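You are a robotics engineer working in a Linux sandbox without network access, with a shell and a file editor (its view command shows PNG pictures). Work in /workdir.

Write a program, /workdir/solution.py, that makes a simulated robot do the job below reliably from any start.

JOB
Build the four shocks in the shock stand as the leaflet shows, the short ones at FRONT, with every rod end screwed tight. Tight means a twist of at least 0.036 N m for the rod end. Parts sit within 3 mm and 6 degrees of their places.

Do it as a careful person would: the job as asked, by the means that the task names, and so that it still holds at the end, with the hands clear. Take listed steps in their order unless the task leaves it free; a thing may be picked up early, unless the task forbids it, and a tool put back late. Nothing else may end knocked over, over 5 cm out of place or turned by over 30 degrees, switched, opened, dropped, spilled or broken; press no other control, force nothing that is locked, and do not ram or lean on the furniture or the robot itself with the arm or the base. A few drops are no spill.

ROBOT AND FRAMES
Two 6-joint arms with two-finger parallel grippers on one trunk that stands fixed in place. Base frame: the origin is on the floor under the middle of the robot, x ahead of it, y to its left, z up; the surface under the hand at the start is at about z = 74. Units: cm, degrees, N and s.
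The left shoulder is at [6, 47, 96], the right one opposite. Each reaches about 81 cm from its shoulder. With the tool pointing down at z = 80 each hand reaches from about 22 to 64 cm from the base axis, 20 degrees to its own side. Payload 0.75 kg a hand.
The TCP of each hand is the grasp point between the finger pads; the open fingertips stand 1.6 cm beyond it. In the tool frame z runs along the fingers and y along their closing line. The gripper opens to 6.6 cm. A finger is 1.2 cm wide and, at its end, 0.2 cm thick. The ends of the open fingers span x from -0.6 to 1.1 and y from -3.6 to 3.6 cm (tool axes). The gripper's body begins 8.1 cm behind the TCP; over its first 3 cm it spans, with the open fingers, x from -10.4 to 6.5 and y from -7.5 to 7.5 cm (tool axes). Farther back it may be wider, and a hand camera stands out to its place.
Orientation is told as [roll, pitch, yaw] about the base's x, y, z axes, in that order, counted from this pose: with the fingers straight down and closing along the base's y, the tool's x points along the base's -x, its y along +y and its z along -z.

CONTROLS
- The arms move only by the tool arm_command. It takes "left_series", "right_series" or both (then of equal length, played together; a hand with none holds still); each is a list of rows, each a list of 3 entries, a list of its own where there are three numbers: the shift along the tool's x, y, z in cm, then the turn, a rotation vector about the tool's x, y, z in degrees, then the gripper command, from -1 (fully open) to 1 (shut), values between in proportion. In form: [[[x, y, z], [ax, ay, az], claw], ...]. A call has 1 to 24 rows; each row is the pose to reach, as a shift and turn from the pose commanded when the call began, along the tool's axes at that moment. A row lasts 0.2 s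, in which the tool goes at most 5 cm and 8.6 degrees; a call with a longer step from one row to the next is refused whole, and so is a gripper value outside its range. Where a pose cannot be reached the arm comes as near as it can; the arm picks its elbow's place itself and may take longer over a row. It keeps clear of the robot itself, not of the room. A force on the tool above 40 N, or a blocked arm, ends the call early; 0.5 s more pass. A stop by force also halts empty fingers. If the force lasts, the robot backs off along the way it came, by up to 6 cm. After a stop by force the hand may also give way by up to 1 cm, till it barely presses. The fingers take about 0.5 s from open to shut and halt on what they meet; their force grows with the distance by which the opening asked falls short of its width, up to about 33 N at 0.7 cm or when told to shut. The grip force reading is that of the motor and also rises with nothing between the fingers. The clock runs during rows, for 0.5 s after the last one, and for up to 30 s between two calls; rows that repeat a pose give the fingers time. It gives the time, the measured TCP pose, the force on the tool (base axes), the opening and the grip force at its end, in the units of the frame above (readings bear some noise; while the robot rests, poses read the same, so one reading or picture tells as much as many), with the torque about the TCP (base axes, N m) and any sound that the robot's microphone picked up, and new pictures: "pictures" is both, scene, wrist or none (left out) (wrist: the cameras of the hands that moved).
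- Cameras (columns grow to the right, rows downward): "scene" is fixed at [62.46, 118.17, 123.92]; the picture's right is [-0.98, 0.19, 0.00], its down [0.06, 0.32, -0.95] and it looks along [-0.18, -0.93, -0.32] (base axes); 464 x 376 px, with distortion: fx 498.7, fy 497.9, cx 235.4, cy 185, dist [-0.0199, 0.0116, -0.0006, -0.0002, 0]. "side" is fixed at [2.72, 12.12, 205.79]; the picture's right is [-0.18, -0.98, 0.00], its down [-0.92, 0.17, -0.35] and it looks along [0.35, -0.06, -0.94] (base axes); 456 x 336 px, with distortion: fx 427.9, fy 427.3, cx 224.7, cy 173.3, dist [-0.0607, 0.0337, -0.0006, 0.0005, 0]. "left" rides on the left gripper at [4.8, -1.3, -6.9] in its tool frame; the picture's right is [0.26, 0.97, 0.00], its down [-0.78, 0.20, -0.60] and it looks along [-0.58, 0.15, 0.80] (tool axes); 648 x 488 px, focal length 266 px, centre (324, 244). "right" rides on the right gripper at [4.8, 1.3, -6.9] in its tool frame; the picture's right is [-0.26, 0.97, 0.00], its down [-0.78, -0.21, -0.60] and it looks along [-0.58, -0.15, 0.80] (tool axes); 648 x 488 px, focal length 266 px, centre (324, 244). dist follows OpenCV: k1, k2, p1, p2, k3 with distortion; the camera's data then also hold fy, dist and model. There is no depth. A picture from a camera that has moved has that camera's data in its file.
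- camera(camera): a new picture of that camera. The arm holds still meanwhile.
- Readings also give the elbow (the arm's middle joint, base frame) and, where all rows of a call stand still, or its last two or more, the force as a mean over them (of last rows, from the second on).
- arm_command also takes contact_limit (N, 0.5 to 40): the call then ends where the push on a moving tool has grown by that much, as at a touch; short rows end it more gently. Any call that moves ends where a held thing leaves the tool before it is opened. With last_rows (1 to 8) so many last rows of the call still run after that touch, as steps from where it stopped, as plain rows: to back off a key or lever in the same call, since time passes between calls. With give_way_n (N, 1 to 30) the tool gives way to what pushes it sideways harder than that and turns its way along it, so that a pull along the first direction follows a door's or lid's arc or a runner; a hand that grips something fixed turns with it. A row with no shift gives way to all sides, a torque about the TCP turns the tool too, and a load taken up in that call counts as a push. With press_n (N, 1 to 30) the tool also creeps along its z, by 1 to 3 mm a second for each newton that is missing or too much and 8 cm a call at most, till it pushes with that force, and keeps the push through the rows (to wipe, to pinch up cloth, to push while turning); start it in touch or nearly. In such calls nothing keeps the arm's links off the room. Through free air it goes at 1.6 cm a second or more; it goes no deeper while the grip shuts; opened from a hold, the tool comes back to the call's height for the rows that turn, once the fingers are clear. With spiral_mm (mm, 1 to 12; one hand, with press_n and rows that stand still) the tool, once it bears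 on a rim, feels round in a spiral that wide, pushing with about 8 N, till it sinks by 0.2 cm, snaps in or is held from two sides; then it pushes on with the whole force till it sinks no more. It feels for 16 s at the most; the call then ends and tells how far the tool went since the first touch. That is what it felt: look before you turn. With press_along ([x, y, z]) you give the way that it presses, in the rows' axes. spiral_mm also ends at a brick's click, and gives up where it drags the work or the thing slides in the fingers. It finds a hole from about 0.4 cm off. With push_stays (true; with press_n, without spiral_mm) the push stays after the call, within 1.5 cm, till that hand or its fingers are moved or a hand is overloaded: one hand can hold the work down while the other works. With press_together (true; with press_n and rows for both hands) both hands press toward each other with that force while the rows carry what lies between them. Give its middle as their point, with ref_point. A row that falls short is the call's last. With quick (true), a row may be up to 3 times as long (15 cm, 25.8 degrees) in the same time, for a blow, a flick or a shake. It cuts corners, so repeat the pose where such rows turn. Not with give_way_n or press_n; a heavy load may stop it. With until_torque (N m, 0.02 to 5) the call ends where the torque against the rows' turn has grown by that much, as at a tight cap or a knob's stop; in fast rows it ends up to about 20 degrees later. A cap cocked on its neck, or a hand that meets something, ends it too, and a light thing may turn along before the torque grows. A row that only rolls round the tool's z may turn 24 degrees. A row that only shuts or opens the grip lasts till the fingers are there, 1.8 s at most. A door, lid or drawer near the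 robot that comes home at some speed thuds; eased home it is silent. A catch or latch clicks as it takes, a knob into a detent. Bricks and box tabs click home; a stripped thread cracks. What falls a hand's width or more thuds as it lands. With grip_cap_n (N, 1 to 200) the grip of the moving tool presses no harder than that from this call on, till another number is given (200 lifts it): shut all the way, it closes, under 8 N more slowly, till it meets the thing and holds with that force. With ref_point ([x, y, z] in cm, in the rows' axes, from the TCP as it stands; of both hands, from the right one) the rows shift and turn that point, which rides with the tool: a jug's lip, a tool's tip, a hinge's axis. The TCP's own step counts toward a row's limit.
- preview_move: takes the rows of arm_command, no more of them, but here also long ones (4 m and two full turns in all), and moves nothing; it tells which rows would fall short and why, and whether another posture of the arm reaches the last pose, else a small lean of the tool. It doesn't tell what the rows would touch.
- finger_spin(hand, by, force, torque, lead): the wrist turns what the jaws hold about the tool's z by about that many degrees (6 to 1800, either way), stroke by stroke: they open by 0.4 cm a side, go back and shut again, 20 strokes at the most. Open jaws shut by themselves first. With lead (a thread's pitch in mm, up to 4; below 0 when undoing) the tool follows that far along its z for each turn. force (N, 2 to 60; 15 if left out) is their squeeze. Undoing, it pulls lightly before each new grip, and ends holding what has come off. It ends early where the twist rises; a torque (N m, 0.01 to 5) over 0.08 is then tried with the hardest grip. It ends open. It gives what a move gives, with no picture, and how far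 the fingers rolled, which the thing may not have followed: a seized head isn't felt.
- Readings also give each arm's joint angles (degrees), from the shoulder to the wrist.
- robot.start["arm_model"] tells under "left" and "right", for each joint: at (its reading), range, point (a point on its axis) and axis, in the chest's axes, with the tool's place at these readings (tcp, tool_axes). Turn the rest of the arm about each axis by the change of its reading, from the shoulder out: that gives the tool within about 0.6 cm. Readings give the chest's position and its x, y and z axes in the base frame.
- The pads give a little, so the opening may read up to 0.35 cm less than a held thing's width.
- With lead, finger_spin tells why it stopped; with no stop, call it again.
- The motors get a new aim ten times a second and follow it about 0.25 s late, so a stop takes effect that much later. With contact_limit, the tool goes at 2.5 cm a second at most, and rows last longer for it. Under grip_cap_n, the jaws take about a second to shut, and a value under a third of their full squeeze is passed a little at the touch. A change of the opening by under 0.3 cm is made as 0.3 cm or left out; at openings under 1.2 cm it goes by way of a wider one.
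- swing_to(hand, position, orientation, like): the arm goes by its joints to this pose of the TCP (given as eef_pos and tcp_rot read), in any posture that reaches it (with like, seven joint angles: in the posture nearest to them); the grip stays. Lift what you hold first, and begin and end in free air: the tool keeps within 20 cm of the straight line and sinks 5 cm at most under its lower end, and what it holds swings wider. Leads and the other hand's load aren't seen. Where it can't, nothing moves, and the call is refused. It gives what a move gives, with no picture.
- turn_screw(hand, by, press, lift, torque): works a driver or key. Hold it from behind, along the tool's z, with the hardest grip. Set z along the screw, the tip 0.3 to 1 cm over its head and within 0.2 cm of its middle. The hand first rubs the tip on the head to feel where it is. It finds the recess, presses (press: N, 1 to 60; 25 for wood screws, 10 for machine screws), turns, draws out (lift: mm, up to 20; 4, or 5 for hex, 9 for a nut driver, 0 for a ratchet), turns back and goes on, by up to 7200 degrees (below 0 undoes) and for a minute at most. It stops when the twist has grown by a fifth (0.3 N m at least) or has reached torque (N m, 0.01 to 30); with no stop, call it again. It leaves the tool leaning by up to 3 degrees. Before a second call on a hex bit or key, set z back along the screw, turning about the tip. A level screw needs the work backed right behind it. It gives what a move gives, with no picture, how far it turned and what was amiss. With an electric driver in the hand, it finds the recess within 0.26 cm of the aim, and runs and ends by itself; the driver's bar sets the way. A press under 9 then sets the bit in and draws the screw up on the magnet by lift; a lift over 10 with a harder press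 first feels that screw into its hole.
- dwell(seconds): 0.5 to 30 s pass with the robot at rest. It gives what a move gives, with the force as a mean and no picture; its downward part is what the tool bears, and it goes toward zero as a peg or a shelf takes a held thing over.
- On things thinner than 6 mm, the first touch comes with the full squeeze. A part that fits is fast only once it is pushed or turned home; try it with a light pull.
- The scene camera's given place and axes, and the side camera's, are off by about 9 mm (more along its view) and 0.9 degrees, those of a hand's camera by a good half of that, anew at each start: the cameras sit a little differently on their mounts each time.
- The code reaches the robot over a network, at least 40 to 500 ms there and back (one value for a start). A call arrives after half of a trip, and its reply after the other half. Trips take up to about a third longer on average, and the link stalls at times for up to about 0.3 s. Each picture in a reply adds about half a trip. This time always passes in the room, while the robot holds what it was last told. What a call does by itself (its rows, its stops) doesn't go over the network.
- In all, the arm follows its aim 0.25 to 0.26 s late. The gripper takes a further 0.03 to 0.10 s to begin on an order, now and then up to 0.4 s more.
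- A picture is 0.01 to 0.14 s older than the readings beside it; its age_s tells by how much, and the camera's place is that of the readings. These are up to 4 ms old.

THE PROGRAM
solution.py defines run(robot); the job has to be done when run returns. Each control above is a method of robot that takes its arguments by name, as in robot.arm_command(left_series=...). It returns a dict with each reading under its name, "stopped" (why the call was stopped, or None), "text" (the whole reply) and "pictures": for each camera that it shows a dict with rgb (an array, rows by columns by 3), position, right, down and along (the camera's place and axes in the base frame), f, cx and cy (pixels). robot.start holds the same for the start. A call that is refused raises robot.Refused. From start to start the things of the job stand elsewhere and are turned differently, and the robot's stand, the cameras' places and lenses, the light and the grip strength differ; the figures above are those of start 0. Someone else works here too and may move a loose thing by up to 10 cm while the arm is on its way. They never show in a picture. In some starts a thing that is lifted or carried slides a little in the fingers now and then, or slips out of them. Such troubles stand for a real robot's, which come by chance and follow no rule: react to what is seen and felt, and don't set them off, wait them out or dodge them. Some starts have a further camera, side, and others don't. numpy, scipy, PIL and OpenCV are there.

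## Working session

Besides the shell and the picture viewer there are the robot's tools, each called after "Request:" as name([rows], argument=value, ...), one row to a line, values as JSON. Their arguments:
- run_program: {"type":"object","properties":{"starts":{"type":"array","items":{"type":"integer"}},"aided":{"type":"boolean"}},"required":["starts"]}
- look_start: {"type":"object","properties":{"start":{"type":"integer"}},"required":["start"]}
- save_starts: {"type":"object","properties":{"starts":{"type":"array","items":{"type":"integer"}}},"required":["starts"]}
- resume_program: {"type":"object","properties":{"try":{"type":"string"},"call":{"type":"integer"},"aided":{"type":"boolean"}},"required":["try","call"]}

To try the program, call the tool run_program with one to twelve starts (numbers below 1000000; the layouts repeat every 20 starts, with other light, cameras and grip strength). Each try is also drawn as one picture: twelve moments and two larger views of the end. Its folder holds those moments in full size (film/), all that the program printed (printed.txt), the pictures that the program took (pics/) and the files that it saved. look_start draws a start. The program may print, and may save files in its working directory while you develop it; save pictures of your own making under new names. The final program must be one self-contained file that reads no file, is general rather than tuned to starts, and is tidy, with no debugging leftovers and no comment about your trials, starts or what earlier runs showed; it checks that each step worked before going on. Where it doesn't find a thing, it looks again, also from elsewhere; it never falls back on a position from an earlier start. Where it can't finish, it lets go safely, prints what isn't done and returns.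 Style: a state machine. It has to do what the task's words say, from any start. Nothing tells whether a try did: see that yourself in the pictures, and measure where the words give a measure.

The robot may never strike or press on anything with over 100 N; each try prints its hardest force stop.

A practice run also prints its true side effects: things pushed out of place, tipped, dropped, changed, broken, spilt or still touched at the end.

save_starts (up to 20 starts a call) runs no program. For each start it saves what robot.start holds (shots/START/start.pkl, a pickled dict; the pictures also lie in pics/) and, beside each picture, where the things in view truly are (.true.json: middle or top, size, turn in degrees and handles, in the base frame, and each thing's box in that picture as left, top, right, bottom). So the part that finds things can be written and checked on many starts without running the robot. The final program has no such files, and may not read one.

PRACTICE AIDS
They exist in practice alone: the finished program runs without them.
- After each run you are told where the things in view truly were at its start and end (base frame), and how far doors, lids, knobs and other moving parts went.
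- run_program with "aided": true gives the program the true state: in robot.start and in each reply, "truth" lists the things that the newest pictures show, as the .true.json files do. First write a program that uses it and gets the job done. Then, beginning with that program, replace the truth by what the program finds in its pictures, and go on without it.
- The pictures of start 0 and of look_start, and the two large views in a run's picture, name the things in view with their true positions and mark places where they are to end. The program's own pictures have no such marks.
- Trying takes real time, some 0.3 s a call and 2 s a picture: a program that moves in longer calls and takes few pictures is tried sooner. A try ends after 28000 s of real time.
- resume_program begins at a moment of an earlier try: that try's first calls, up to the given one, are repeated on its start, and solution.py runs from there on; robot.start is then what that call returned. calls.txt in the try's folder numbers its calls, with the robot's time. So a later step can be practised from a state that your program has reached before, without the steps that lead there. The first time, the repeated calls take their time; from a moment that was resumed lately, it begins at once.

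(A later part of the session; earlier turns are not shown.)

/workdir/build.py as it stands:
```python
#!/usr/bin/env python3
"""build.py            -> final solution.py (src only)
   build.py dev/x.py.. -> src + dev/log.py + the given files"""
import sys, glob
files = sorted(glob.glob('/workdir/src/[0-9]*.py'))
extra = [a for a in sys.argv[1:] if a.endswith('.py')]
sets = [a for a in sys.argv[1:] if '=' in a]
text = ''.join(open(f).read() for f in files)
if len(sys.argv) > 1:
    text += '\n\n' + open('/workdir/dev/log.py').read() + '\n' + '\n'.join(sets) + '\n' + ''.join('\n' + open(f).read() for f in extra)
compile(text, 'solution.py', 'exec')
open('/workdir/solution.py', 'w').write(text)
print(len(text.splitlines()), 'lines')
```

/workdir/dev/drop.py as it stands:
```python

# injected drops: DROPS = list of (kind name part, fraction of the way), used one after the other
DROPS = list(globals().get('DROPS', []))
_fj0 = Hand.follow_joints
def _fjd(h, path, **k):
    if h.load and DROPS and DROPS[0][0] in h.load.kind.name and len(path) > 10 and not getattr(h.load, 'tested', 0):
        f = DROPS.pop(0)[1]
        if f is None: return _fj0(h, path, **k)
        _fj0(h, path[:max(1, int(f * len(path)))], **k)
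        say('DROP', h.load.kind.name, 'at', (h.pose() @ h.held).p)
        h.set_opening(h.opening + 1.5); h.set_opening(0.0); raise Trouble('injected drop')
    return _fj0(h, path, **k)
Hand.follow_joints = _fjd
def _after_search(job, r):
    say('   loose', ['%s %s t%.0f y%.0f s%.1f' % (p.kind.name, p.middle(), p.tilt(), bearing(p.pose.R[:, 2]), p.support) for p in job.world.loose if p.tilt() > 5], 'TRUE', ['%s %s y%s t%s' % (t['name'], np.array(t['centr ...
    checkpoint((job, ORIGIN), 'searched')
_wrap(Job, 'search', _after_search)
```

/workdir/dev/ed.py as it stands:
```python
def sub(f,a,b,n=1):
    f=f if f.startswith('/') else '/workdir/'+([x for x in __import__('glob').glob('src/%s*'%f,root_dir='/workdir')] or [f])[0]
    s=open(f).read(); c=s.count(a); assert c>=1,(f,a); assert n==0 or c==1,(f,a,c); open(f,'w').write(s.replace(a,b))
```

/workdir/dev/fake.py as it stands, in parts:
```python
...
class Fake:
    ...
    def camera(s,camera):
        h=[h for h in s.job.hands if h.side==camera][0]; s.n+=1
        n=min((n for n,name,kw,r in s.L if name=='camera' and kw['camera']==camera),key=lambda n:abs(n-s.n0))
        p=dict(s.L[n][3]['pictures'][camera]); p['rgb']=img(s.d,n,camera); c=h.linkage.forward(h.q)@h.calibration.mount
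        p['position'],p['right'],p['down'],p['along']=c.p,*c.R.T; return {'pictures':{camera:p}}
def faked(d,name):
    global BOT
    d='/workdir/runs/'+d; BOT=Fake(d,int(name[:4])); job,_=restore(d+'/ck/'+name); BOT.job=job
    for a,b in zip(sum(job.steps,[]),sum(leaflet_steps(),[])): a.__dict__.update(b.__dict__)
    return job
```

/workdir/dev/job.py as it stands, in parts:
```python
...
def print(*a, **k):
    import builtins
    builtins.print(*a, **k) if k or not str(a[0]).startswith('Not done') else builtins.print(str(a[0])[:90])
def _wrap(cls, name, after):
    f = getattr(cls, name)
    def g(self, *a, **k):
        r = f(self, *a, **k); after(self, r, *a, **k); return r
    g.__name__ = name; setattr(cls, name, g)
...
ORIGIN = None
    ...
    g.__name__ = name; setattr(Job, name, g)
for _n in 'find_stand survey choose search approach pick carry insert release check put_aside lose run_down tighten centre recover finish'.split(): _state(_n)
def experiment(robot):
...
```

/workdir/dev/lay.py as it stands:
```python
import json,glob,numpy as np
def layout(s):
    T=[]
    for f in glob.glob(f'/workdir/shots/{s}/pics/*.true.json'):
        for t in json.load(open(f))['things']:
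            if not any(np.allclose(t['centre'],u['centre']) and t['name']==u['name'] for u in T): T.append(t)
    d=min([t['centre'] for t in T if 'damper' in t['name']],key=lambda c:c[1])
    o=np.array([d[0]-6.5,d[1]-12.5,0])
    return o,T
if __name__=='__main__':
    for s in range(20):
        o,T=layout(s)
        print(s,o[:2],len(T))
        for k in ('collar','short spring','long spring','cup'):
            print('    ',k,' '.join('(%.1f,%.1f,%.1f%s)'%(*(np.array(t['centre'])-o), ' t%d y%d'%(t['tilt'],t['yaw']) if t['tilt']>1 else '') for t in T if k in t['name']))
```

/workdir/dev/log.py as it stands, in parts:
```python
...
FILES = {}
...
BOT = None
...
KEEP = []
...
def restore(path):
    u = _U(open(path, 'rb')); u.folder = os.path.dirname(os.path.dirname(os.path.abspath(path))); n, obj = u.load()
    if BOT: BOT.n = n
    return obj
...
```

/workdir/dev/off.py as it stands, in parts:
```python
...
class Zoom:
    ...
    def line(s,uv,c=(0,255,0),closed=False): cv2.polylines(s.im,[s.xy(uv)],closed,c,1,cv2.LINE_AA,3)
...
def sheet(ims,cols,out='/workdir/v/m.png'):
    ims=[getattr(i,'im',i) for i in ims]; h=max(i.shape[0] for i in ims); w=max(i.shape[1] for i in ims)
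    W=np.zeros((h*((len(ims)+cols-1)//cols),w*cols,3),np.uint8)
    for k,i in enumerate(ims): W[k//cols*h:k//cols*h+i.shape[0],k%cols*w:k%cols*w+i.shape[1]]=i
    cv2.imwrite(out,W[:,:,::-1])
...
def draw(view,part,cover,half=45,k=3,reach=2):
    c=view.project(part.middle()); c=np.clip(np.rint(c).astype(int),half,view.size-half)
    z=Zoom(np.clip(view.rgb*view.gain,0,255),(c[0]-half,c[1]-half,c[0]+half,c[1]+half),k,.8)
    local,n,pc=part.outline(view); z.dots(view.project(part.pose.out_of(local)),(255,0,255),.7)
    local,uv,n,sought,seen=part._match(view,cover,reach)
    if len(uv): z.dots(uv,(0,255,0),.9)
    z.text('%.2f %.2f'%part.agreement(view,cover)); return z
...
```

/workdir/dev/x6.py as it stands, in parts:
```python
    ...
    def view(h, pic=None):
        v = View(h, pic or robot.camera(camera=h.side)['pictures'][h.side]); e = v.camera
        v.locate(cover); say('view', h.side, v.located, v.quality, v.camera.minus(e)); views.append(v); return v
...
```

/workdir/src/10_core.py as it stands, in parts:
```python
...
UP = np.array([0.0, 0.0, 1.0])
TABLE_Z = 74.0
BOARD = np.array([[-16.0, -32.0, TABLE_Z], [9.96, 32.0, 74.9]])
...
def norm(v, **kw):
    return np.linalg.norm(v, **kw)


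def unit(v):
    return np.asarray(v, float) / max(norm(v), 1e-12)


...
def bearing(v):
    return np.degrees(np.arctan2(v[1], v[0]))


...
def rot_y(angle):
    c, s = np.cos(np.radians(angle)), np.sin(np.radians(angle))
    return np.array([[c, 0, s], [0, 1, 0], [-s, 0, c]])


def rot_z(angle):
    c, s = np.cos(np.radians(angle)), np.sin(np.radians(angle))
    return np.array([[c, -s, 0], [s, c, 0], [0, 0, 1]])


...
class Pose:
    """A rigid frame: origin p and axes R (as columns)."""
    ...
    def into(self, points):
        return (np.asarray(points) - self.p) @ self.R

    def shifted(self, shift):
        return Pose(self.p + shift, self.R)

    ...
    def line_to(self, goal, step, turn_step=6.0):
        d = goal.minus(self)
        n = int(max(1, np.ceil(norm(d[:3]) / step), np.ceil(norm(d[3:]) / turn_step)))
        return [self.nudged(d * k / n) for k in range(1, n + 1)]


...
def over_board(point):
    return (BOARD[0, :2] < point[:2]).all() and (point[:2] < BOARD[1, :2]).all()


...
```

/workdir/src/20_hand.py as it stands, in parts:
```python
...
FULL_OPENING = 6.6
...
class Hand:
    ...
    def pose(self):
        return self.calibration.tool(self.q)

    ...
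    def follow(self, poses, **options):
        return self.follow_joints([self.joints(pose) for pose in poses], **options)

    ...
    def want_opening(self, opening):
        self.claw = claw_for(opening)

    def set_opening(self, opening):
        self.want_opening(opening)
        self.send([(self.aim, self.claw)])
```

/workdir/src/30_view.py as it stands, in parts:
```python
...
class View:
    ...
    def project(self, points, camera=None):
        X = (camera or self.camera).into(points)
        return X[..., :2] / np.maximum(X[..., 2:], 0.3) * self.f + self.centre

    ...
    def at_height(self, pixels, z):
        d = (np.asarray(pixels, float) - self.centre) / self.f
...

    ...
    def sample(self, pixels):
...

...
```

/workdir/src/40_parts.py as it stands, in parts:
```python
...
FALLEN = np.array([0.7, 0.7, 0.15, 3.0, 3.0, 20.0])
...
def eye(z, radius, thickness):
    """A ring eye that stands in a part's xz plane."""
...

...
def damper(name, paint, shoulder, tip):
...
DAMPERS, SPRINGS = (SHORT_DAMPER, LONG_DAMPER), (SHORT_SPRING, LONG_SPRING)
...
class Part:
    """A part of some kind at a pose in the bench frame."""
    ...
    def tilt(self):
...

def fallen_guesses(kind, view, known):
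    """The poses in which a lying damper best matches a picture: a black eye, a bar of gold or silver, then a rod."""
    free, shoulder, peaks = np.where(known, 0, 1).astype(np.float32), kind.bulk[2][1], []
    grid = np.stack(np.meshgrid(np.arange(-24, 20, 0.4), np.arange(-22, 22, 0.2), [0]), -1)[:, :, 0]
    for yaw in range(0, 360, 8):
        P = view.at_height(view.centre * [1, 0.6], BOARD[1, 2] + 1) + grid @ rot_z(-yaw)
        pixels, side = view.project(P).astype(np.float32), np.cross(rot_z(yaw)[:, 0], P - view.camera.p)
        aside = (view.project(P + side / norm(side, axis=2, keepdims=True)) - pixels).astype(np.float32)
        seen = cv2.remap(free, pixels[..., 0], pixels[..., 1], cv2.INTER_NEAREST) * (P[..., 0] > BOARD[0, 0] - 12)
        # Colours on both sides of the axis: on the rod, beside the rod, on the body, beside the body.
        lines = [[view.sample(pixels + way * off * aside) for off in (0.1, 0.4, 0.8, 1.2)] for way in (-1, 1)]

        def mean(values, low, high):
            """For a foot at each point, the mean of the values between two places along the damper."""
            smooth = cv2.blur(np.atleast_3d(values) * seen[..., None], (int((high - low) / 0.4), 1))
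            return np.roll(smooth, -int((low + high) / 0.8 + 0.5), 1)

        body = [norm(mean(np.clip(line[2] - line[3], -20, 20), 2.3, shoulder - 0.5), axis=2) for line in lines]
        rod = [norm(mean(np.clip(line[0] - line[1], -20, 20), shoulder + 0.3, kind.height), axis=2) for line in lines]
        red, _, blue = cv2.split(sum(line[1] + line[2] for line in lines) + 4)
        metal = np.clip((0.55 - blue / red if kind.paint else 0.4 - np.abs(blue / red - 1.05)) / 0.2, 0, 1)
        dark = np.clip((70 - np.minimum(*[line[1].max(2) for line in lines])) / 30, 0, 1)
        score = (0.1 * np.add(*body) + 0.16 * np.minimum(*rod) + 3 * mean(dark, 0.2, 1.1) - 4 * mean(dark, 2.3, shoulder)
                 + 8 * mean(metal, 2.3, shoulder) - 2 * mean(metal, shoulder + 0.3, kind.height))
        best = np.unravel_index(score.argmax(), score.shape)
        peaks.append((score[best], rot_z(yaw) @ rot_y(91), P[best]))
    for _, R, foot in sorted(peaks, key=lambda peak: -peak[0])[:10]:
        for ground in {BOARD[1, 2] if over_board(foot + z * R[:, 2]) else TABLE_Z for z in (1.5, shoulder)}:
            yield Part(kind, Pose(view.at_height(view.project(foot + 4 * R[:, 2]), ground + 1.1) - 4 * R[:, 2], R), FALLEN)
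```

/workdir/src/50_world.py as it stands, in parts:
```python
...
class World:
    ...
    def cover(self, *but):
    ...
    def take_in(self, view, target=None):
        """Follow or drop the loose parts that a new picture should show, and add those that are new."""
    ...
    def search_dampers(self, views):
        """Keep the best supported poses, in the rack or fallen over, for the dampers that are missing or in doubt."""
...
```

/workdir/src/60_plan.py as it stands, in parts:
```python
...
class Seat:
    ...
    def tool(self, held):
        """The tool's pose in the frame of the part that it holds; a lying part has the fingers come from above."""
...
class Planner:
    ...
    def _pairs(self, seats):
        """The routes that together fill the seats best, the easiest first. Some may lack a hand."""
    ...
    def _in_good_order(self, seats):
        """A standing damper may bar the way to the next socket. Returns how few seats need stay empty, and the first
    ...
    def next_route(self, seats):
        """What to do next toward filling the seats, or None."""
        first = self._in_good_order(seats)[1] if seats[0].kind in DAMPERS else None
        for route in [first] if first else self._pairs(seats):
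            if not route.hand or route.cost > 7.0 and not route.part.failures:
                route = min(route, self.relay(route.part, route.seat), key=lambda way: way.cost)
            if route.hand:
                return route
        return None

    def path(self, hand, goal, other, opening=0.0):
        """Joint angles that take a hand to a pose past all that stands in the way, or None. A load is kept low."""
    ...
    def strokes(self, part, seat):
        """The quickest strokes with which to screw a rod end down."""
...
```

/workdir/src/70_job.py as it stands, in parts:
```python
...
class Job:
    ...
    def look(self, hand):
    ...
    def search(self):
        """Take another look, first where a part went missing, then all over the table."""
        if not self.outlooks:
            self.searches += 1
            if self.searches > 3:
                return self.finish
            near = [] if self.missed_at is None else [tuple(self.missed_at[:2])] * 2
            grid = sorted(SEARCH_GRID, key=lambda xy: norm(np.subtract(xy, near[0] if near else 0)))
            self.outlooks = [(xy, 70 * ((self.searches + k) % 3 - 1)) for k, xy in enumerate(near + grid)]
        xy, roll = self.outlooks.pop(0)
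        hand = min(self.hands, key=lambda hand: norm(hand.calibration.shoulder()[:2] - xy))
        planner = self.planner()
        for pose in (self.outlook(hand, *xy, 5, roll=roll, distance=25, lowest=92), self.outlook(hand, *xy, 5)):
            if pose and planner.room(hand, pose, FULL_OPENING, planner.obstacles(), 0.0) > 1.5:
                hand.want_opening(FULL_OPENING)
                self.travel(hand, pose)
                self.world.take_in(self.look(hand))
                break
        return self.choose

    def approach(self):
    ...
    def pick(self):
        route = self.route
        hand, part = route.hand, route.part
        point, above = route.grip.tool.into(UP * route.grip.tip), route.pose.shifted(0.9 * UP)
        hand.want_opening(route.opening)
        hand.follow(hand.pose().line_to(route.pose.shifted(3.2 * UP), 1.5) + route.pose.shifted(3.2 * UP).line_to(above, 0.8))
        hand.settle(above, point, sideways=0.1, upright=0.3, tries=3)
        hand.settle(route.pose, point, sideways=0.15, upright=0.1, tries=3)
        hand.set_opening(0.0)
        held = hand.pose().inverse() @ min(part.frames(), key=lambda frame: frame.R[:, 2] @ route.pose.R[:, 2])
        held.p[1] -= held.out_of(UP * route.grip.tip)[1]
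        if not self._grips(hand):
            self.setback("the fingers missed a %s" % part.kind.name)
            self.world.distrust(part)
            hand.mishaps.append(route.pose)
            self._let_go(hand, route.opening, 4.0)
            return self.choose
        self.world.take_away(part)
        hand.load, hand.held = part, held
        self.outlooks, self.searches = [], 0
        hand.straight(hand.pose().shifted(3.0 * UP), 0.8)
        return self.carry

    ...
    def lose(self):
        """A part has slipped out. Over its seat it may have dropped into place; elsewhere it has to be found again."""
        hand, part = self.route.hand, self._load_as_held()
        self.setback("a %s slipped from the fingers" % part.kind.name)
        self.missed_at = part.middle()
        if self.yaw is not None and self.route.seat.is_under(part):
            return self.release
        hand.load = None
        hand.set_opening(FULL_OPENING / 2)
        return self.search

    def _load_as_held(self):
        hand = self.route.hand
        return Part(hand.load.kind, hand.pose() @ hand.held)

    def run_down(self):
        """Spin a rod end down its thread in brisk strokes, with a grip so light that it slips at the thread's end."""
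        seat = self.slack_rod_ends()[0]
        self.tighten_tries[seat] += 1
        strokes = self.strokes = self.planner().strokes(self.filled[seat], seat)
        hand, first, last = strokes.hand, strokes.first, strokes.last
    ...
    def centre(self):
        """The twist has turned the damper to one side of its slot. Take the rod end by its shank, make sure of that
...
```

View /workdir/v/m.png

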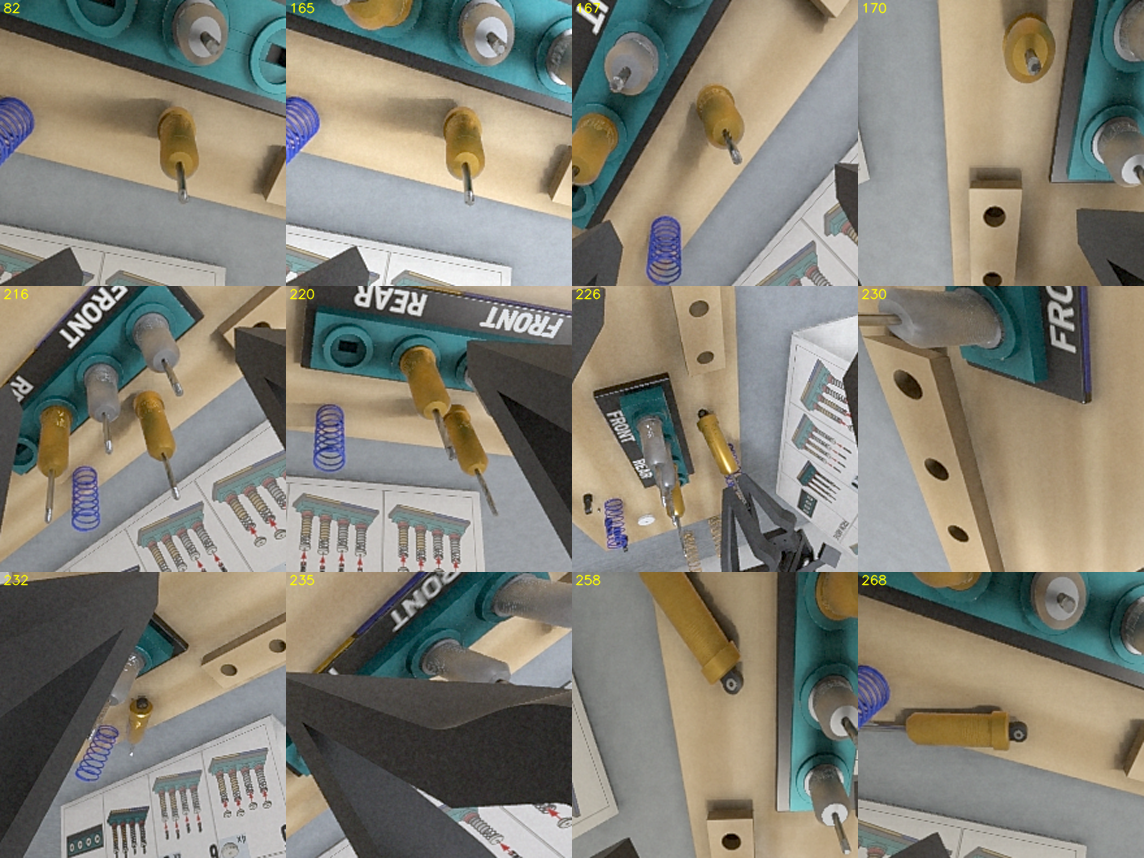

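```bash
cd /workdir && python3 - <<'E'
exec(open('dev/ed.py').read())
s=open('src/40_parts.py').read()
i=s.index('def fallen_guesses')
s=s[:i]+'''def damper_likeness(kind, view, free, P):
    """How much a picture looks like a damper that runs from each point along its row of points, which are 0.4 apart:
    a black eye, a bar of gold or silver, then a rod."""
    shoulder = kind.bulk[2][1]
    pixels, side = view.project(P).astype(np.float32), np.cross(P[0, 1] - P[0, 0], P - view.camera.p)
    aside = (view.project(P + side / (norm(side, axis=2, keepdims=True) + 1e-9)) - pixels).astype(np.float32)
    seen = cv2.remap(free, pixels[..., 0], pixels[..., 1], cv2.INTER_NEAREST) * (P[..., 0] > BOARD[0, 0] - 12)
    # Colours on both sides of the axis: on the rod, beside the rod, on the body, beside the body.
    lines = [[view.sample(pixels + way * off * aside) for off in (0.1, 0.4, 0.8, 1.2)] for way in (-1, 1)]

    def mean(values, low, high):
        """For a foot at each point, the mean of the values between two places along the damper."""
        smooth = cv2.blur(np.atleast_3d(values) * seen[..., None], (int((high - low) / 0.4), 1))
        return np.roll(smooth, -int((low + high) / 0.8 + 0.5), 1)

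    body = [norm(mean(np.clip(line[2] - line[3], -20, 20), 2.3, shoulder - 0.5), axis=2) for line in lines]
    rod = [norm(mean(np.clip(line[0] - line[1], -20, 20), shoulder + 0.3, kind.height), axis=2) for line in lines]
    red, _, blue = cv2.split(sum(line[1] + line[2] for line in lines) + 4)
    metal = np.clip((0.55 - blue / red if kind.paint else 0.4 - np.abs(blue / red - 1.05)) / 0.2, 0, 1)
    dark = np.clip((70 - np.minimum(*[line[1].max(2) for line in lines])) / 30, 0, 1)
    return (0.1 * np.add(*body) + 0.16 * np.minimum(*rod) + 3 * mean(dark, 0.2, 1.1) - 4 * mean(dark, 2.3, shoulder)
            + 8 * mean(metal, 2.3, shoulder) - 2 * mean(metal, shoulder + 0.3, kind.height))


def fallen_guesses(kind, view, known):
    """The poses, lying or standing on its eye, in which a dropped damper best matches a picture."""
    free, middle, peaks = np.where(known, 0, 1).astype(np.float32), view.at_height(view.centre * [1, 0.6], BOARD[1, 2]), []
    grid = np.stack(np.meshgrid(np.arange(-24, 20, 0.4), np.arange(-22, 22, 0.2), [0]), -1)[:, :, 0]
    for yaw in range(0, 360, 8):
        P = middle + UP + grid @ rot_z(-yaw)
        score = damper_likeness(kind, view, free, P)
        peaks.append((score.max(), rot_z(yaw) @ rot_y(91), P.reshape(-1, 3)[score.argmax()]))
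    for _, R, foot in sorted(peaks, key=lambda peak: -peak[0])[:10]:
        for ground in {BOARD[1, 2] if over_board(foot + z * R[:, 2]) else TABLE_Z for z in (1.5, kind.bulk[2][1])}:
            yield Part(kind, Pose(view.at_height(view.project(foot + 4 * R[:, 2]), ground + 1.1) - 4 * R[:, 2], R), FALLEN)
    feet = middle + 0.7 * grid.reshape(-1, 3) @ rot_z(-bearing(middle - view.camera.p))
    feet[:, 2] = [BOARD[1, 2] if over_board(foot) else TABLE_Z for foot in feet]
    score = damper_likeness(kind, view, free, feet[:, None] + np.arange(0, kind.height + 1, 0.4)[:, None] * UP)[:, 0]
    for _ in range(3):
        foot = feet[score.argmax()]
        score[norm(feet - foot, axis=1) < 1.5] = -np.inf
        yield Part(kind, Pose(foot, np.eye(3)), FALLEN)
'''
open('src/40_parts.py','w').write(s)
sub('70','''        point, above = route.grip.tool.into(UP * route.grip.tip), route.pose.shifted(0.9 * UP)
        hand.want_opening(route.opening)
        hand.follow(hand.pose().line_to(route.pose.shifted(3.2 * UP), 1.5) + route.pose.shifted(3.2 * UP).line_to(above, 0.8))
''','''        point, way = route.grip.tool.into(UP * route.grip.tip), unit(UP - route.pose.R[2, 1] * route.pose.R[:, 1])
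        high, above = route.pose.shifted(3.2 * way), route.pose.shifted(0.9 * way)
        hand.want_opening(route.opening)
        hand.follow(hand.pose().line_to(high, 1.5) + high.line_to(above, 0.8))
''')
sub('70','''        xy, roll = self.outlooks.pop(0)
        hand = min(''','''        self._look_over(*self.outlooks.pop(0))
        return self.choose

    def _look_over(self, xy, roll):
        hand = min(''')
sub('70','''                self.world.take_in(self.look(hand))
                break
        return self.choose
''','''                self.world.take_in(self.look(hand))
                break
''')
sub('70','''        hand.set_opening(FULL_OPENING / 2)
        return self.search
''','''        hand.set_opening(FULL_OPENING / 2)
        return self.retrace

    def retrace(self):
        """Look for a part where it slipped out, before anything can knock it over unseen."""
        known = list(self.world.loose)
        for roll in (0, 70, -70):
            self._look_over(self.missed_at[:2], roll)
            if any(part.kind is self.route.part.kind and part not in known and part.support > 0.7 for part in self.world.loose):
                break
        return self.choose
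''')
sub('60','''        first = self._in_good_order(seats)[1] if seats[0].kind in DAMPERS else None
        for route in [first] if first else self._pairs(seats):
''','''        routes = self._pairs(seats)
        if seats[0].kind in DAMPERS:
            # A damper that lies comes first: every one that stands in its socket leaves less room to get at it.
            first = self._in_good_order(seats)[1]
            routes = [route for route in routes if route.part.tilt() > 60] + ([first] if first else routes)
        for route in routes:
''')
sub('dev/job.py',"put_aside lose run_down","put_aside lose retrace run_down")
sub('dev/drop.py',"def _after_search(job, r):","def _after_search(job, r, *a):")
sub('dev/drop.py',"_wrap(Job, 'search', _after_search)","_wrap(Job, '_look_over', _after_search)")
sub('dev/drop.py',"if p.tilt() > 5]","if p.tilt() > 5 or p.spread is FALLEN]")
sub('dev/drop.py',"if t.get('tilt', 0) > 5])","if t.get('tilt', 0) > 5 or 'damper' in t['name'] and min(abs(t['centre'][0] - ORIGIN[0] - x) for x in (0, 6.5)) > .25])")
E
cat > dev/t_stand.py <<'E'
# replay search_dampers on 'searched' checkpoints:  RUN:n,n,..
exec(open('/workdir/dev/off.py').read()); ims=[]
for a in sys.argv[1:]:
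    d,ns=a.split(':')
    for n in ns.split(','):
        KEEP.clear(); FILES.clear()
        job,O=restore('/workdir/runs/%s/ck/%04d_searched.pkl'%(d,int(n))); w=job.world; v=w.views[-1]; t0=time.time()
        for p in w.loose:
            if p.kind in DAMPERS and norm(p.spread-FALLEN)<1e-6: p.spread=FALLEN
        w.search_dampers(w.views[-1:])
        F=[p for p in w.loose if p.spread is FALLEN]
        print(d[-2:],n,['%s %s t%.0f s%.2f'%(p.kind.name,p.middle(),p.tilt(),p.support) for p in F],'%.1fs'%(time.time()-t0))
        for p in F: ims.append(draw(v,p,w.cover(p),70,1.5))
if ims: sheet(ims,6)
E
python3 dev/t_stand.py 023_start88:82,165,167,170,172,216,218,220,258,268 023_start96:86,143 023_start98:89,140 023_start89:93,169,171
```

```text
88 82 ['long damper [ 5.15  2.82 80.94] t1 s0.56'] 1.1s
88 165 ['long damper [ 5.16  2.82 80.94] t0 s0.64'] 1.0s
88 167 ['long damper [ 5.2   2.83 80.93] t1 s0.84'] 1.0s
88 170 [] 1.0s
88 172 [] 1.0s
88 216 ['long damper [ 4.82  3.   81.4 ] t2 s0.73'] 1.1s
88 218 ['long damper [ 5.19  2.79 80.83] t2 s0.62'] 0.7s
88 220 ['long damper [ 5.26  2.93 80.84] t1 s0.73'] 0.8s
88 258 ['long damper [ 8.56 -2.93 76.02] t91 s0.69'] 0.8s
88 268 [] 0.8s
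96 86 ['short damper [-7.01 16.76 80.08] t2 s0.79'] 0.7s
96 143 ['short damper [-6.96 11.   75.97] t91 s0.48'] 1.0s
98 89 ['short damper [-6.7  15.3  80.04] t2 s0.82'] 1.1s
98 140 ['short damper [-6.53  9.52 76.02] t91 s0.59'] 1.1s
89 93 [] 1.0s
89 169 [] 1.1s
89 171 ['short damper [-11.7   22.73  75.84] t92 s0.75'] 1.1s
```

View /workdir/v/m.png

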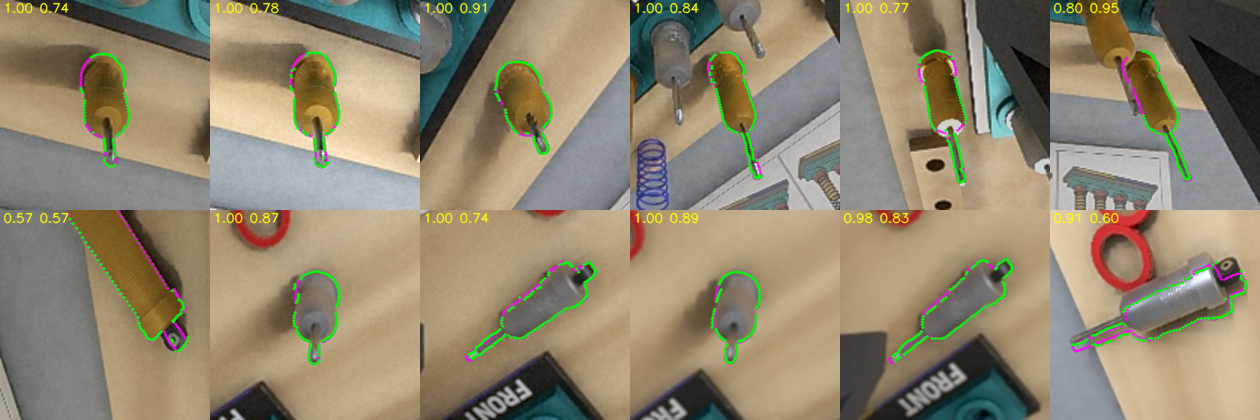

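```bash
cd /workdir && cat > /tmp/t.py <<'E'
exec(open('/workdir/dev/off.py').read()); exec(open('/workdir/dev/fake.py').read())
fs=sorted(glob.glob('/workdir/runs/021_start77/ck/*tighten_*')); job=faked('021_start77',os.path.basename(fs[0]))
job.strokes.centrings=0; job.strokes.eye=130.; print(job.centre().__name__, job.strokes.centrings)
fs=sorted(glob.glob('/workdir/runs/023_start96/ck/*recover_*')); job=faked('023_start96',os.path.basename(fs[0])); BOT.width=0
s=job.lose(); print(s.__name__); s=s(); print(s.__name__,[(p.kind.name,p.middle(),p.support) for p in job.world.loose if p.kind in DAMPERS]); s=s(); print(s.__name__, job.route.part.middle(), job.route.cost); BOT.width=.3; print(job.pick().__name__)
E
python3 /tmp/t.py && python3 build.py dev/job.py dev/drop.py "DROPS=[('damper',None),('damper',0.5)]" SETBACKS=12
```

```text
Setback: the rod end of shock 3 is stuck too high
choose 1
Setback: a short damper slipped from the fingers
retrace
choose [('long damper', array([ 6.55, 12.25, 81.22]), np.float64(5.8176509501033)), ('long damper', array([ 6.52, 23.52, 81.21]), np.float64(3.136914043496363)), ('short damper', array([-7.  , 16.55, 80.05]), np.float64(0.7824798674599559))]
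approach [ 6.55 12.25 81.22] 1.8956762689608542
carry
2406 lines
```

Request:
run_program(starts=[108,116,111,118], aided=true)

```text
start 108: the program ran to its end; ended at 1827 s after 847 calls; force stops 0; side effects: none; picture: runs/024_start108/film.png
truly, at the start (base frame, cm): short damper middle [56.5, -3.8, 80.4], turned -90.0 degrees; spring collar middle [38.5, 6.2, 75.3], turned -90.0 degrees; short spring middle [57.7, -29.2, 77.9], turned -41.0 degrees; spring cup middle [34.8, -13.6, 75.3], turned -22.0 degrees; short damper middle [56.5, 7.2, 80.4], turned -65.0 degrees; spring collar middle [38.5, 0.4, 75.3], turned -90.0 degrees; short spring middle [40.7, -35.3, 77.9], turned 9.0 degrees; spring cup middle [38.5, -18.9, 75.3], turned -90.0 degrees; long damper middle [56.5, -9.3, 81.2], turned -110.0 degrees; spring collar middle [38.5, -5.4, 75.3], turned -90.0 degrees; long spring middle [54.3, -55.3, 77.8], turned 54.0 degrees; spring cup middle [34.6, -31.4, 75.3], turned 28.0 degrees; long damper middle [56.5, 1.7, 81.2], turned -80.0 degrees; spring collar middle [44.4, 17.5, 74.4], turned -47.0 degrees; long spring middle [48.3, -60.7, 77.8], turned 135.0 degrees; spring cup middle [43.5, -43.8, 75.3], turned -67.0 degrees
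truly, at the end (base frame, cm): short damper middle [50.0, -19.4, 81.2], turned -90.0 degrees; spring collar middle [50.1, -29.0, 78.7], turned -112.0 degrees; short spring middle [50.0, -19.4, 82.1], turned -29.0 degrees; spring cup middle [50.0, -24.3, 86.7], turned 115.0 degrees; short damper middle [50.1, -14.5, 81.2], turned -90.0 degrees; spring collar middle [50.1, -24.2, 78.7], turned -77.0 degrees; short spring middle [50.1, -14.5, 82.1], turned 33.0 degrees; spring cup middle [50.1, -14.6, 85.1], turned -100.0 degrees; long damper middle [50.1, -28.9, 82.0], turned -89.0 degrees; spring collar middle [50.0, -19.4, 78.7], turned -86.0 degrees; long spring middle [50.1, -29.0, 82.9], turned 96.0 degrees; spring cup middle [50.0, -19.4, 85.1], turned 30.0 degrees; long damper middle [50.0, -24.2, 82.0], turned -90.0 degrees; spring collar middle [50.1, -14.5, 78.7], turned -115.0 degrees; long spring middle [50.1, -24.3, 82.9], turned -166.0 degrees; spring cup middle [50.1, -28.9, 86.7], turned -42.0 degrees
In place: the short damper of shock 2
Setback: injected drop
Setback: a long damper slipped from the fingers
In place: the long damper of shock 4
In place: the short damper of shock 1
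In place: the long damper of shock 3
In place: the collar of shock 4
In place: the collar of shock 2
In place: the collar of shock 3
In place: the collar of shock 1
In place: the long spring of shock 4
In place: the short spring of shock 1
In place: the long spring of shock 3
In place: the short spring of shock 2
Setback: a cup sits badly in the fingers
In place: the cup of shock 1
In place: the cup of shock 4
In place: the cup of shock 2
In place: the cup of shock 3
In place: the rod end of shock 4
Tight: the rod end of shock 4
In place: the rod end of shock 1
Tight: the rod end of shock 1
In place: the rod end of shock 2
Tight: the rod end of shock 2
In place: the rod end of shock 3
Tight: the rod end of shock 3
All four shocks are built and their rod ends are tight.

start 116: the program ran to its end; ended at 1811 s after 776 calls; force stops 0; side effects: none; picture: runs/024_start116/film.png
truly, at the start (base frame, cm): short damper middle [51.5, 11.2, 80.4], turned -90.0 degrees; spring collar middle [29.5, 27.1, 74.4], turned -164.0 degrees; short spring middle [57.4, -8.9, 77.0], turned 116.0 degrees; spring cup middle [29.5, 3.6, 75.3], turned 85.0 degrees; short damper middle [51.5, 22.2, 80.4], turned -65.0 degrees; spring collar middle [29.5, 15.8, 75.3], turned 2.0 degrees; short spring middle [40.5, -28.1, 77.9], turned -151.0 degrees; spring cup middle [33.5, -3.9, 75.3], turned -90.0 degrees; long damper middle [51.5, 5.7, 81.2], turned -110.0 degrees; spring collar middle [33.5, 9.6, 75.3], turned -90.0 degrees; long spring middle [53.0, -45.1, 77.8], turned 143.0 degrees; spring cup middle [31.0, -12.2, 75.3], turned -14.0 degrees; long damper middle [51.5, 16.7, 81.2], turned -80.0 degrees; spring collar middle [41.0, 21.2, 75.3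], turned -90.0 degrees; long spring middle [46.3, -45.6, 77.8], turned 160.0 degrees; spring cup middle [39.0, -21.7, 75.3], turned -59.0 degrees
truly, at the end (base frame, cm): short damper middle [45.0, 0.4, 81.2], turned -90.0 degrees; spring collar middle [45.0, -4.4, 78.7], turned 145.0 degrees; short spring middle [45.0, 0.4, 82.1], turned 155.0 degrees; spring cup middle [45.1, -4.4, 85.1], turned 1.0 degrees; short damper middle [45.1, -4.3, 81.2], turned -90.0 degrees; spring collar middle [45.0, -9.1, 78.7], turned 13.0 degrees; short spring middle [45.0, -4.4, 82.1], turned 172.0 degrees; spring cup middle [45.0, 0.5, 85.1], turned -70.0 degrees; long damper middle [45.1, -9.2, 82.0], turned -90.0 degrees; spring collar middle [45.0, -14.0, 78.7], turned -129.0 degrees; long spring middle [45.0, -9.2, 82.9], turned -176.0 degrees; spring cup middle [44.9, -14.0, 86.7], turned -58.0 degrees; long damper middle [44.9, -14.0, 82.0], turned 90.0 degrees; spring collar middle [45.0, 0.5, 78.7], turned -102.0 degrees; long spring middle [45.0, -14.0, 82.9], turned -177.0 degrees; spring cup middle [45.0, -9.2, 86.7], turned -35.0 degrees
In place: the short damper of shock 1
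Setback: injected drop
Setback: a short damper slipped from the fingers
In place: the short damper of shock 2
In place: the long damper of shock 3
In place: the long damper of shock 4
In place: the collar of shock 4
In place: the collar of shock 1
In place: the collar of shock 3
In place: the collar of shock 2
In place: the long spring of shock 4
In place: the long spring of shock 3
In place: the short spring of shock 1
In place: the short spring of shock 2
In place: the cup of shock 4
In place: the cup of shock 2
In place: the cup of shock 1
In place: the cup of shock 3
In place: the rod end of shock 3
Tight: the rod end of shock 3
In place: the rod end of shock 4
Tight: the rod end of shock 4
In place: the rod end of shock 2
Tight: the rod end of shock 2
In place: the rod end of shock 1
Tight: the rod end of shock 1
All four shocks are built and their rod ends are tight.

start 111: the program ran to its end; ended at 1814 s after 896 calls; force stops 0; side effects: none; picture: runs/024_start111/film.png
truly, at the start (base frame, cm): short damper middle [51.5, 11.2, 80.4], turned -90.0 degrees; spring collar middle [42.9, 35.0, 74.4], turned -39.0 degrees; short spring middle [58.0, -22.7, 77.0], turned -148.0 degrees; spring cup middle [32.3, 0.7, 75.3], turned -135.0 degrees; short damper middle [51.5, 22.2, 80.4], turned -65.0 degrees; spring collar middle [33.5, 15.4, 75.3], turned -90.0 degrees; short spring middle [29.8, -16.7, 77.9], turned 137.0 degrees; spring cup middle [30.2, -5.1, 75.3], turned -52.0 degrees; long damper middle [51.5, 5.7, 81.2], turned -110.0 degrees; spring collar middle [33.5, 9.6, 75.3], turned -90.0 degrees; long spring middle [41.9, -40.2, 77.8], turned -66.0 degrees; spring cup middle [33.5, -9.7, 75.3], turned -90.0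 degrees; long damper middle [51.5, 16.7, 81.2], turned -80.0 degrees; spring collar middle [41.0, 21.2, 75.3], turned -90.0 degrees; long spring middle [58.7, -32.6, 77.8], turned 68.0 degrees; spring cup middle [35.0, -14.2, 75.3], turned -81.0 degrees
truly, at the end (base frame, cm): short damper middle [45.0, -4.3, 81.2], turned -88.0 degrees; spring collar middle [45.0, -4.4, 78.7], turned -66.0 degrees; short spring middle [45.1, 0.3, 82.1], turned -141.0 degrees; spring cup middle [45.0, -4.4, 85.1], turned -152.0 degrees; short damper middle [45.1, 0.3, 81.2], turned 90.0 degrees; spring collar middle [44.9, -9.2, 78.7], turned -68.0 degrees; short spring middle [45.0, -4.4, 82.1], turned 151.0 degrees; spring cup middle [44.9, -9.2, 86.7], turned -79.0 degrees; long damper middle [45.0, -9.2, 82.0], turned -90.0 degrees; spring collar middle [45.1, -14.0, 78.7], turned -111.0 degrees; long spring middle [44.9, -9.3, 82.9], turned -35.0 degrees; spring cup middle [45.1, -14.0, 86.7], turned -121.0 degrees; long damper middle [45.0, -14.0, 82.0], turned -88.0 degrees; spring collar middle [45.0, 0.4, 78.7], turned -122.0 degrees; long spring middle [45.1, -14.0, 82.9], turned 89.0 degrees; spring cup middle [45.1, 0.3, 85.1], turned -82.0 degrees
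Setback: injected drop
Setback: a long damper slipped from the fingers
In place: the short damper of shock 2
Setback: a long damper is not where it was
Setback: a long damper cannot be taken as planned
In place: the short damper of shock 1
In place: the long damper of shock 3
Setback: a long damper is not where it was
In place: the long damper of shock 4
In place: the collar of shock 4
In place: the collar of shock 1
In place: the collar of shock 2
In place: the collar of shock 3
In place: the long spring of shock 4
In place: the long spring of shock 3
In place: the short spring of shock 1
In place: the short spring of shock 2
In place: the cup of shock 2
Setback: a cup sits badly in the fingers
In place: the cup of shock 4
In place: the cup of shock 3
In place: the cup of shock 1
In place: the rod end of shock 3
Tight: the rod end of shock 3
In place: the rod end of shock 1
Tight: the rod end of shock 1
In place: the rod end of shock 4
Tight: the rod end of shock 4
In place: the rod end of shock 2
Tight: the rod end of shock 2
All four shocks are built and their rod ends are tight.

start 118: the program ran to its end; ended at 1860 s after 806 calls; force stops 0; side effects: none; picture: runs/024_start118/film.png
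truly, at the start (base frame, cm): short damper middle [51.5, 11.2, 80.4], turned -90.0 degrees; spring collar middle [29.3, 22.0, 75.3], turned 165.0 degrees; short spring middle [52.3, -7.9, 77.9], turned -22.0 degrees; spring cup middle [39.4, -21.9, 75.3], turned -90.0 degrees; short damper middle [51.5, 22.2, 80.4], turned -65.0 degrees; spring collar middle [33.5, 15.4, 75.3], turned -90.0 degrees; short spring middle [30.3, -2.9, 77.9], turned -160.0 degrees; spring cup middle [29.1, -8.1, 75.3], turned 106.0 degrees; long damper middle [51.5, 5.7, 81.2], turned -110.0 degrees; spring collar middle [32.2, 4.9, 75.3], turned 78.0 degrees; long spring middle [55.0, -44.3, 77.8], turned 18.0 degrees; spring cup middle [29.5, -30.1, 75.3], turned 49.0 degrees; long damper middle [51.5, 16.7, 81.2], turned -80.0 degrees; spring collar middle [41.0, 21.2, 75.3], turned -90.0 degrees; long spring middle [48.0, -44.1, 77.8], turned -48.0 degrees; spring cup middle [38.1, -30.3, 75.3], turned 38.0 degrees
truly, at the end (base frame, cm): short damper middle [45.1, 0.4, 81.2], turned -89.0 degrees; spring collar middle [45.1, -4.5, 78.7], turned 178.0 degrees; short spring middle [45.1, 0.4, 82.1], turned -89.0 degrees; spring cup middle [45.0, -4.5, 85.1], turned -56.0 degrees; short damper middle [45.0, -4.5, 81.2], turned 95.0 degrees; spring collar middle [45.1, -14.1, 78.7], turned -107.0 degrees; short spring middle [45.1, -4.5, 82.1], turned -152.0 degrees; spring cup middle [45.1, 0.4, 85.1], turned 109.0 degrees; long damper middle [44.9, -9.3, 82.0], turned -90.0 degrees; spring collar middle [45.0, -9.3, 78.7], turned 76.0 degrees; long spring middle [45.0, -9.3, 82.9], turned 44.0 degrees; spring cup middle [45.1, -14.1, 86.7], turned 48.0 degrees; long damper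 middle [45.1, -14.0, 82.0], turned -90.0 degrees; spring collar middle [45.1, 0.3, 78.7], turned -154.0 degrees; long spring middle [45.1, -14.1, 82.9], turned -17.0 degrees; spring cup middle [45.0, -9.3, 86.7], turned 47.0 degrees
In place: the short damper of shock 1
Setback: injected drop
Setback: a short damper slipped from the fingers
Setback: a short damper cannot be taken as planned
In place: the short damper of shock 2
In place: the long damper of shock 3
In place: the long damper of shock 4
In place: the collar of shock 1
In place: the collar of shock 3
In place: the collar of shock 4
In place: the collar of shock 2
In place: the long spring of shock 3
In place: the long spring of shock 4
In place: the short spring of shock 2
In place: the short spring of shock 1
In place: the cup of shock 1
Setback: a cup sits badly in the fingers
In place: the cup of shock 2
In place: the cup of shock 4
In place: the cup of shock 3
In place: the rod end of shock 3
Tight: the rod end of shock 3
In place: the rod end of shock 1
Tight: the rod end of shock 1
In place: the rod end of shock 2
Tight: the rod end of shock 2
In place: the rod end of shock 4
Tight: the rod end of shock 4
All four shocks are built and their rod ends are tight.
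```

```bash
cd /workdir; for r in runs/024_*; do echo $r; grep -E "   eye |== centre|== tighten" $r/log.txt | awk '{ if($3=="==") printf "|%s ",substr($4,1,1); else {y=""; for(i=1;i<=NF;i++) if($i ~ /^y-?[0-9]/) y=$i; printf "%s(%d) ", $4, substr(y,2)} } END{print ""}'; tail -1 $r/log.txt; done; for s in 108 111 118; do grep -B9 -A14 "SETBACK a cup" runs/024_start$s/log.txt | grep -E "load|SETBACK|CHECK|ROUTE|opening|examine" | cut -c1-230; echo; done
```

```text
runs/024_start108
|t 153(-91) 119(-96) 115(-97) |c 111(-96) 119(-89) |t 133(-96) 109(-97) 101(-96) |c 96(-97) 104(-90) |t 131(-96) 102(-96) 101(-95) |c 94(-97) 105(-90) |t 106(-90) 94(-97) 92(-97) |c 87(-97) 92(-90) |t 145(-95) 132(-97) 123(-97) |c 119(-97) 127(-90) 
[847 1827] end; real 3229 s, cpu 109 s
runs/024_start111
|t 141(-97) 133(-97) |c 129(-97) 135(-90) |t 142(87) 120(84) 118(83) |c 120(83) 125(90) |t 138(-95) 126(-97) 122(-96) |c 116(-95) 124(-88) |t 127(-92) 121(-97) 118(-97) 90(-94) 87(-97) |c 83(-95) 88(-88) 
[896 1814] end; real 3435 s, cpu 162 s
runs/024_start116
|t 150(-95) 126(-97) 121(-97) |c 115(-97) 123(-90) |t 136(85) 128(83) |c 125(83) 130(90) |t 112(-96) 112(-96) |c 109(-97) 114(-90) |t 80(-93) 143(-96) 142(-97) 141(-97) |c 75(-97) 80(-90) 
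[776 1811] end; real 3393 s, cpu 98 s
runs/024_start118
|t 157(-96) 140(-97) 137(-95) |c 130(-97) 137(-90) |t 159(-87) 143(-95) 136(-96) |c 131(-96) 139(-89) |t 131(83) 127(86) |c 125(85) 135(95) |t 155(-97) 141(-97) 137(-97) |c 131(-97) 139(-90) 
[806 1860] end; real 3379 s, cpu 118 s
[452 934]    load False mid [-0.07 -2.39 89.57] yaw -11 tilt 0.2 slid [ 0.04  0.04 -0.11] agree [0.61 0.21 0.18 0.61] ['spring cup [-0.1 -2.4 89.6] y-46.0 t20', 'spring collar [-0.1 -2.4 78.7] y-79.0 t0', 'long damper [-0.1 -2.5 8
[452 934] SETBACK a cup sits badly in the fingers
[457 945]    load False mid [ 7.01 -3.94 77.51] yaw 89 tilt 0.1 slid [ 0.04  0.04 -0.11] agree [0.57 0.06 0.26 0.18] ['spring cup [ 7.2 -4.  77.5] y54.0 t20']
[461 952]    opening r 3.7 -> 3.72 0.0 

[525 1034]    load False mid [-0.09 -7.31 89.51] yaw -8 tilt 0.3 slid [-0.07 -0.06 -0.19] agree [0.56 0.37 0.25 0.76] ['spring collar [ 0.  -7.2 78.7] y-109.0 t0', 'long damper [ 0.  -7.2 82. ] y-88.0 t0', 'long spring [-0.1 -7.2 
[525 1034] SETBACK a cup sits badly in the fingers
[530 1044]    load False mid [ 6.87 -8.14 77.7 ] yaw 62 tilt 0.5 slid [-0.07 -0.06 -0.19] agree [0.59 0.15 0.43 0.43] ['spring cup [ 6.8 -8.1 77.7] y-27.0 t11']
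[534 1049]    opening r 3.7 -> 3.72 0.0 

[478 1017]    load False mid [-0.07 -7.26 89.6 ] yaw 13 tilt 0.1 slid [ 0.05 -0.06  0.1 ] agree [0.61 0.31 0.18 0.84] ['spring collar [-0.1 -7.3 78.7] y-93.0 t0', 'long damper [ 0.  -7.3 82. ] y-90.0 t0', 'long spring [-0.1 -7.3 8
[478 1017] SETBACK a cup sits badly in the fingers
[482 1027]    load False mid [ 6.89 -7.94 77.84] yaw 83 tilt 0.4 slid [ 0.05 -0.06  0.1 ] agree [0.61 0.27 0.45 0.29] ['spring cup [ 7.1 -8.  77.9] y127.0 t11']
[486 1034]    opening r 3.7 -> 3.74 0.0 
```

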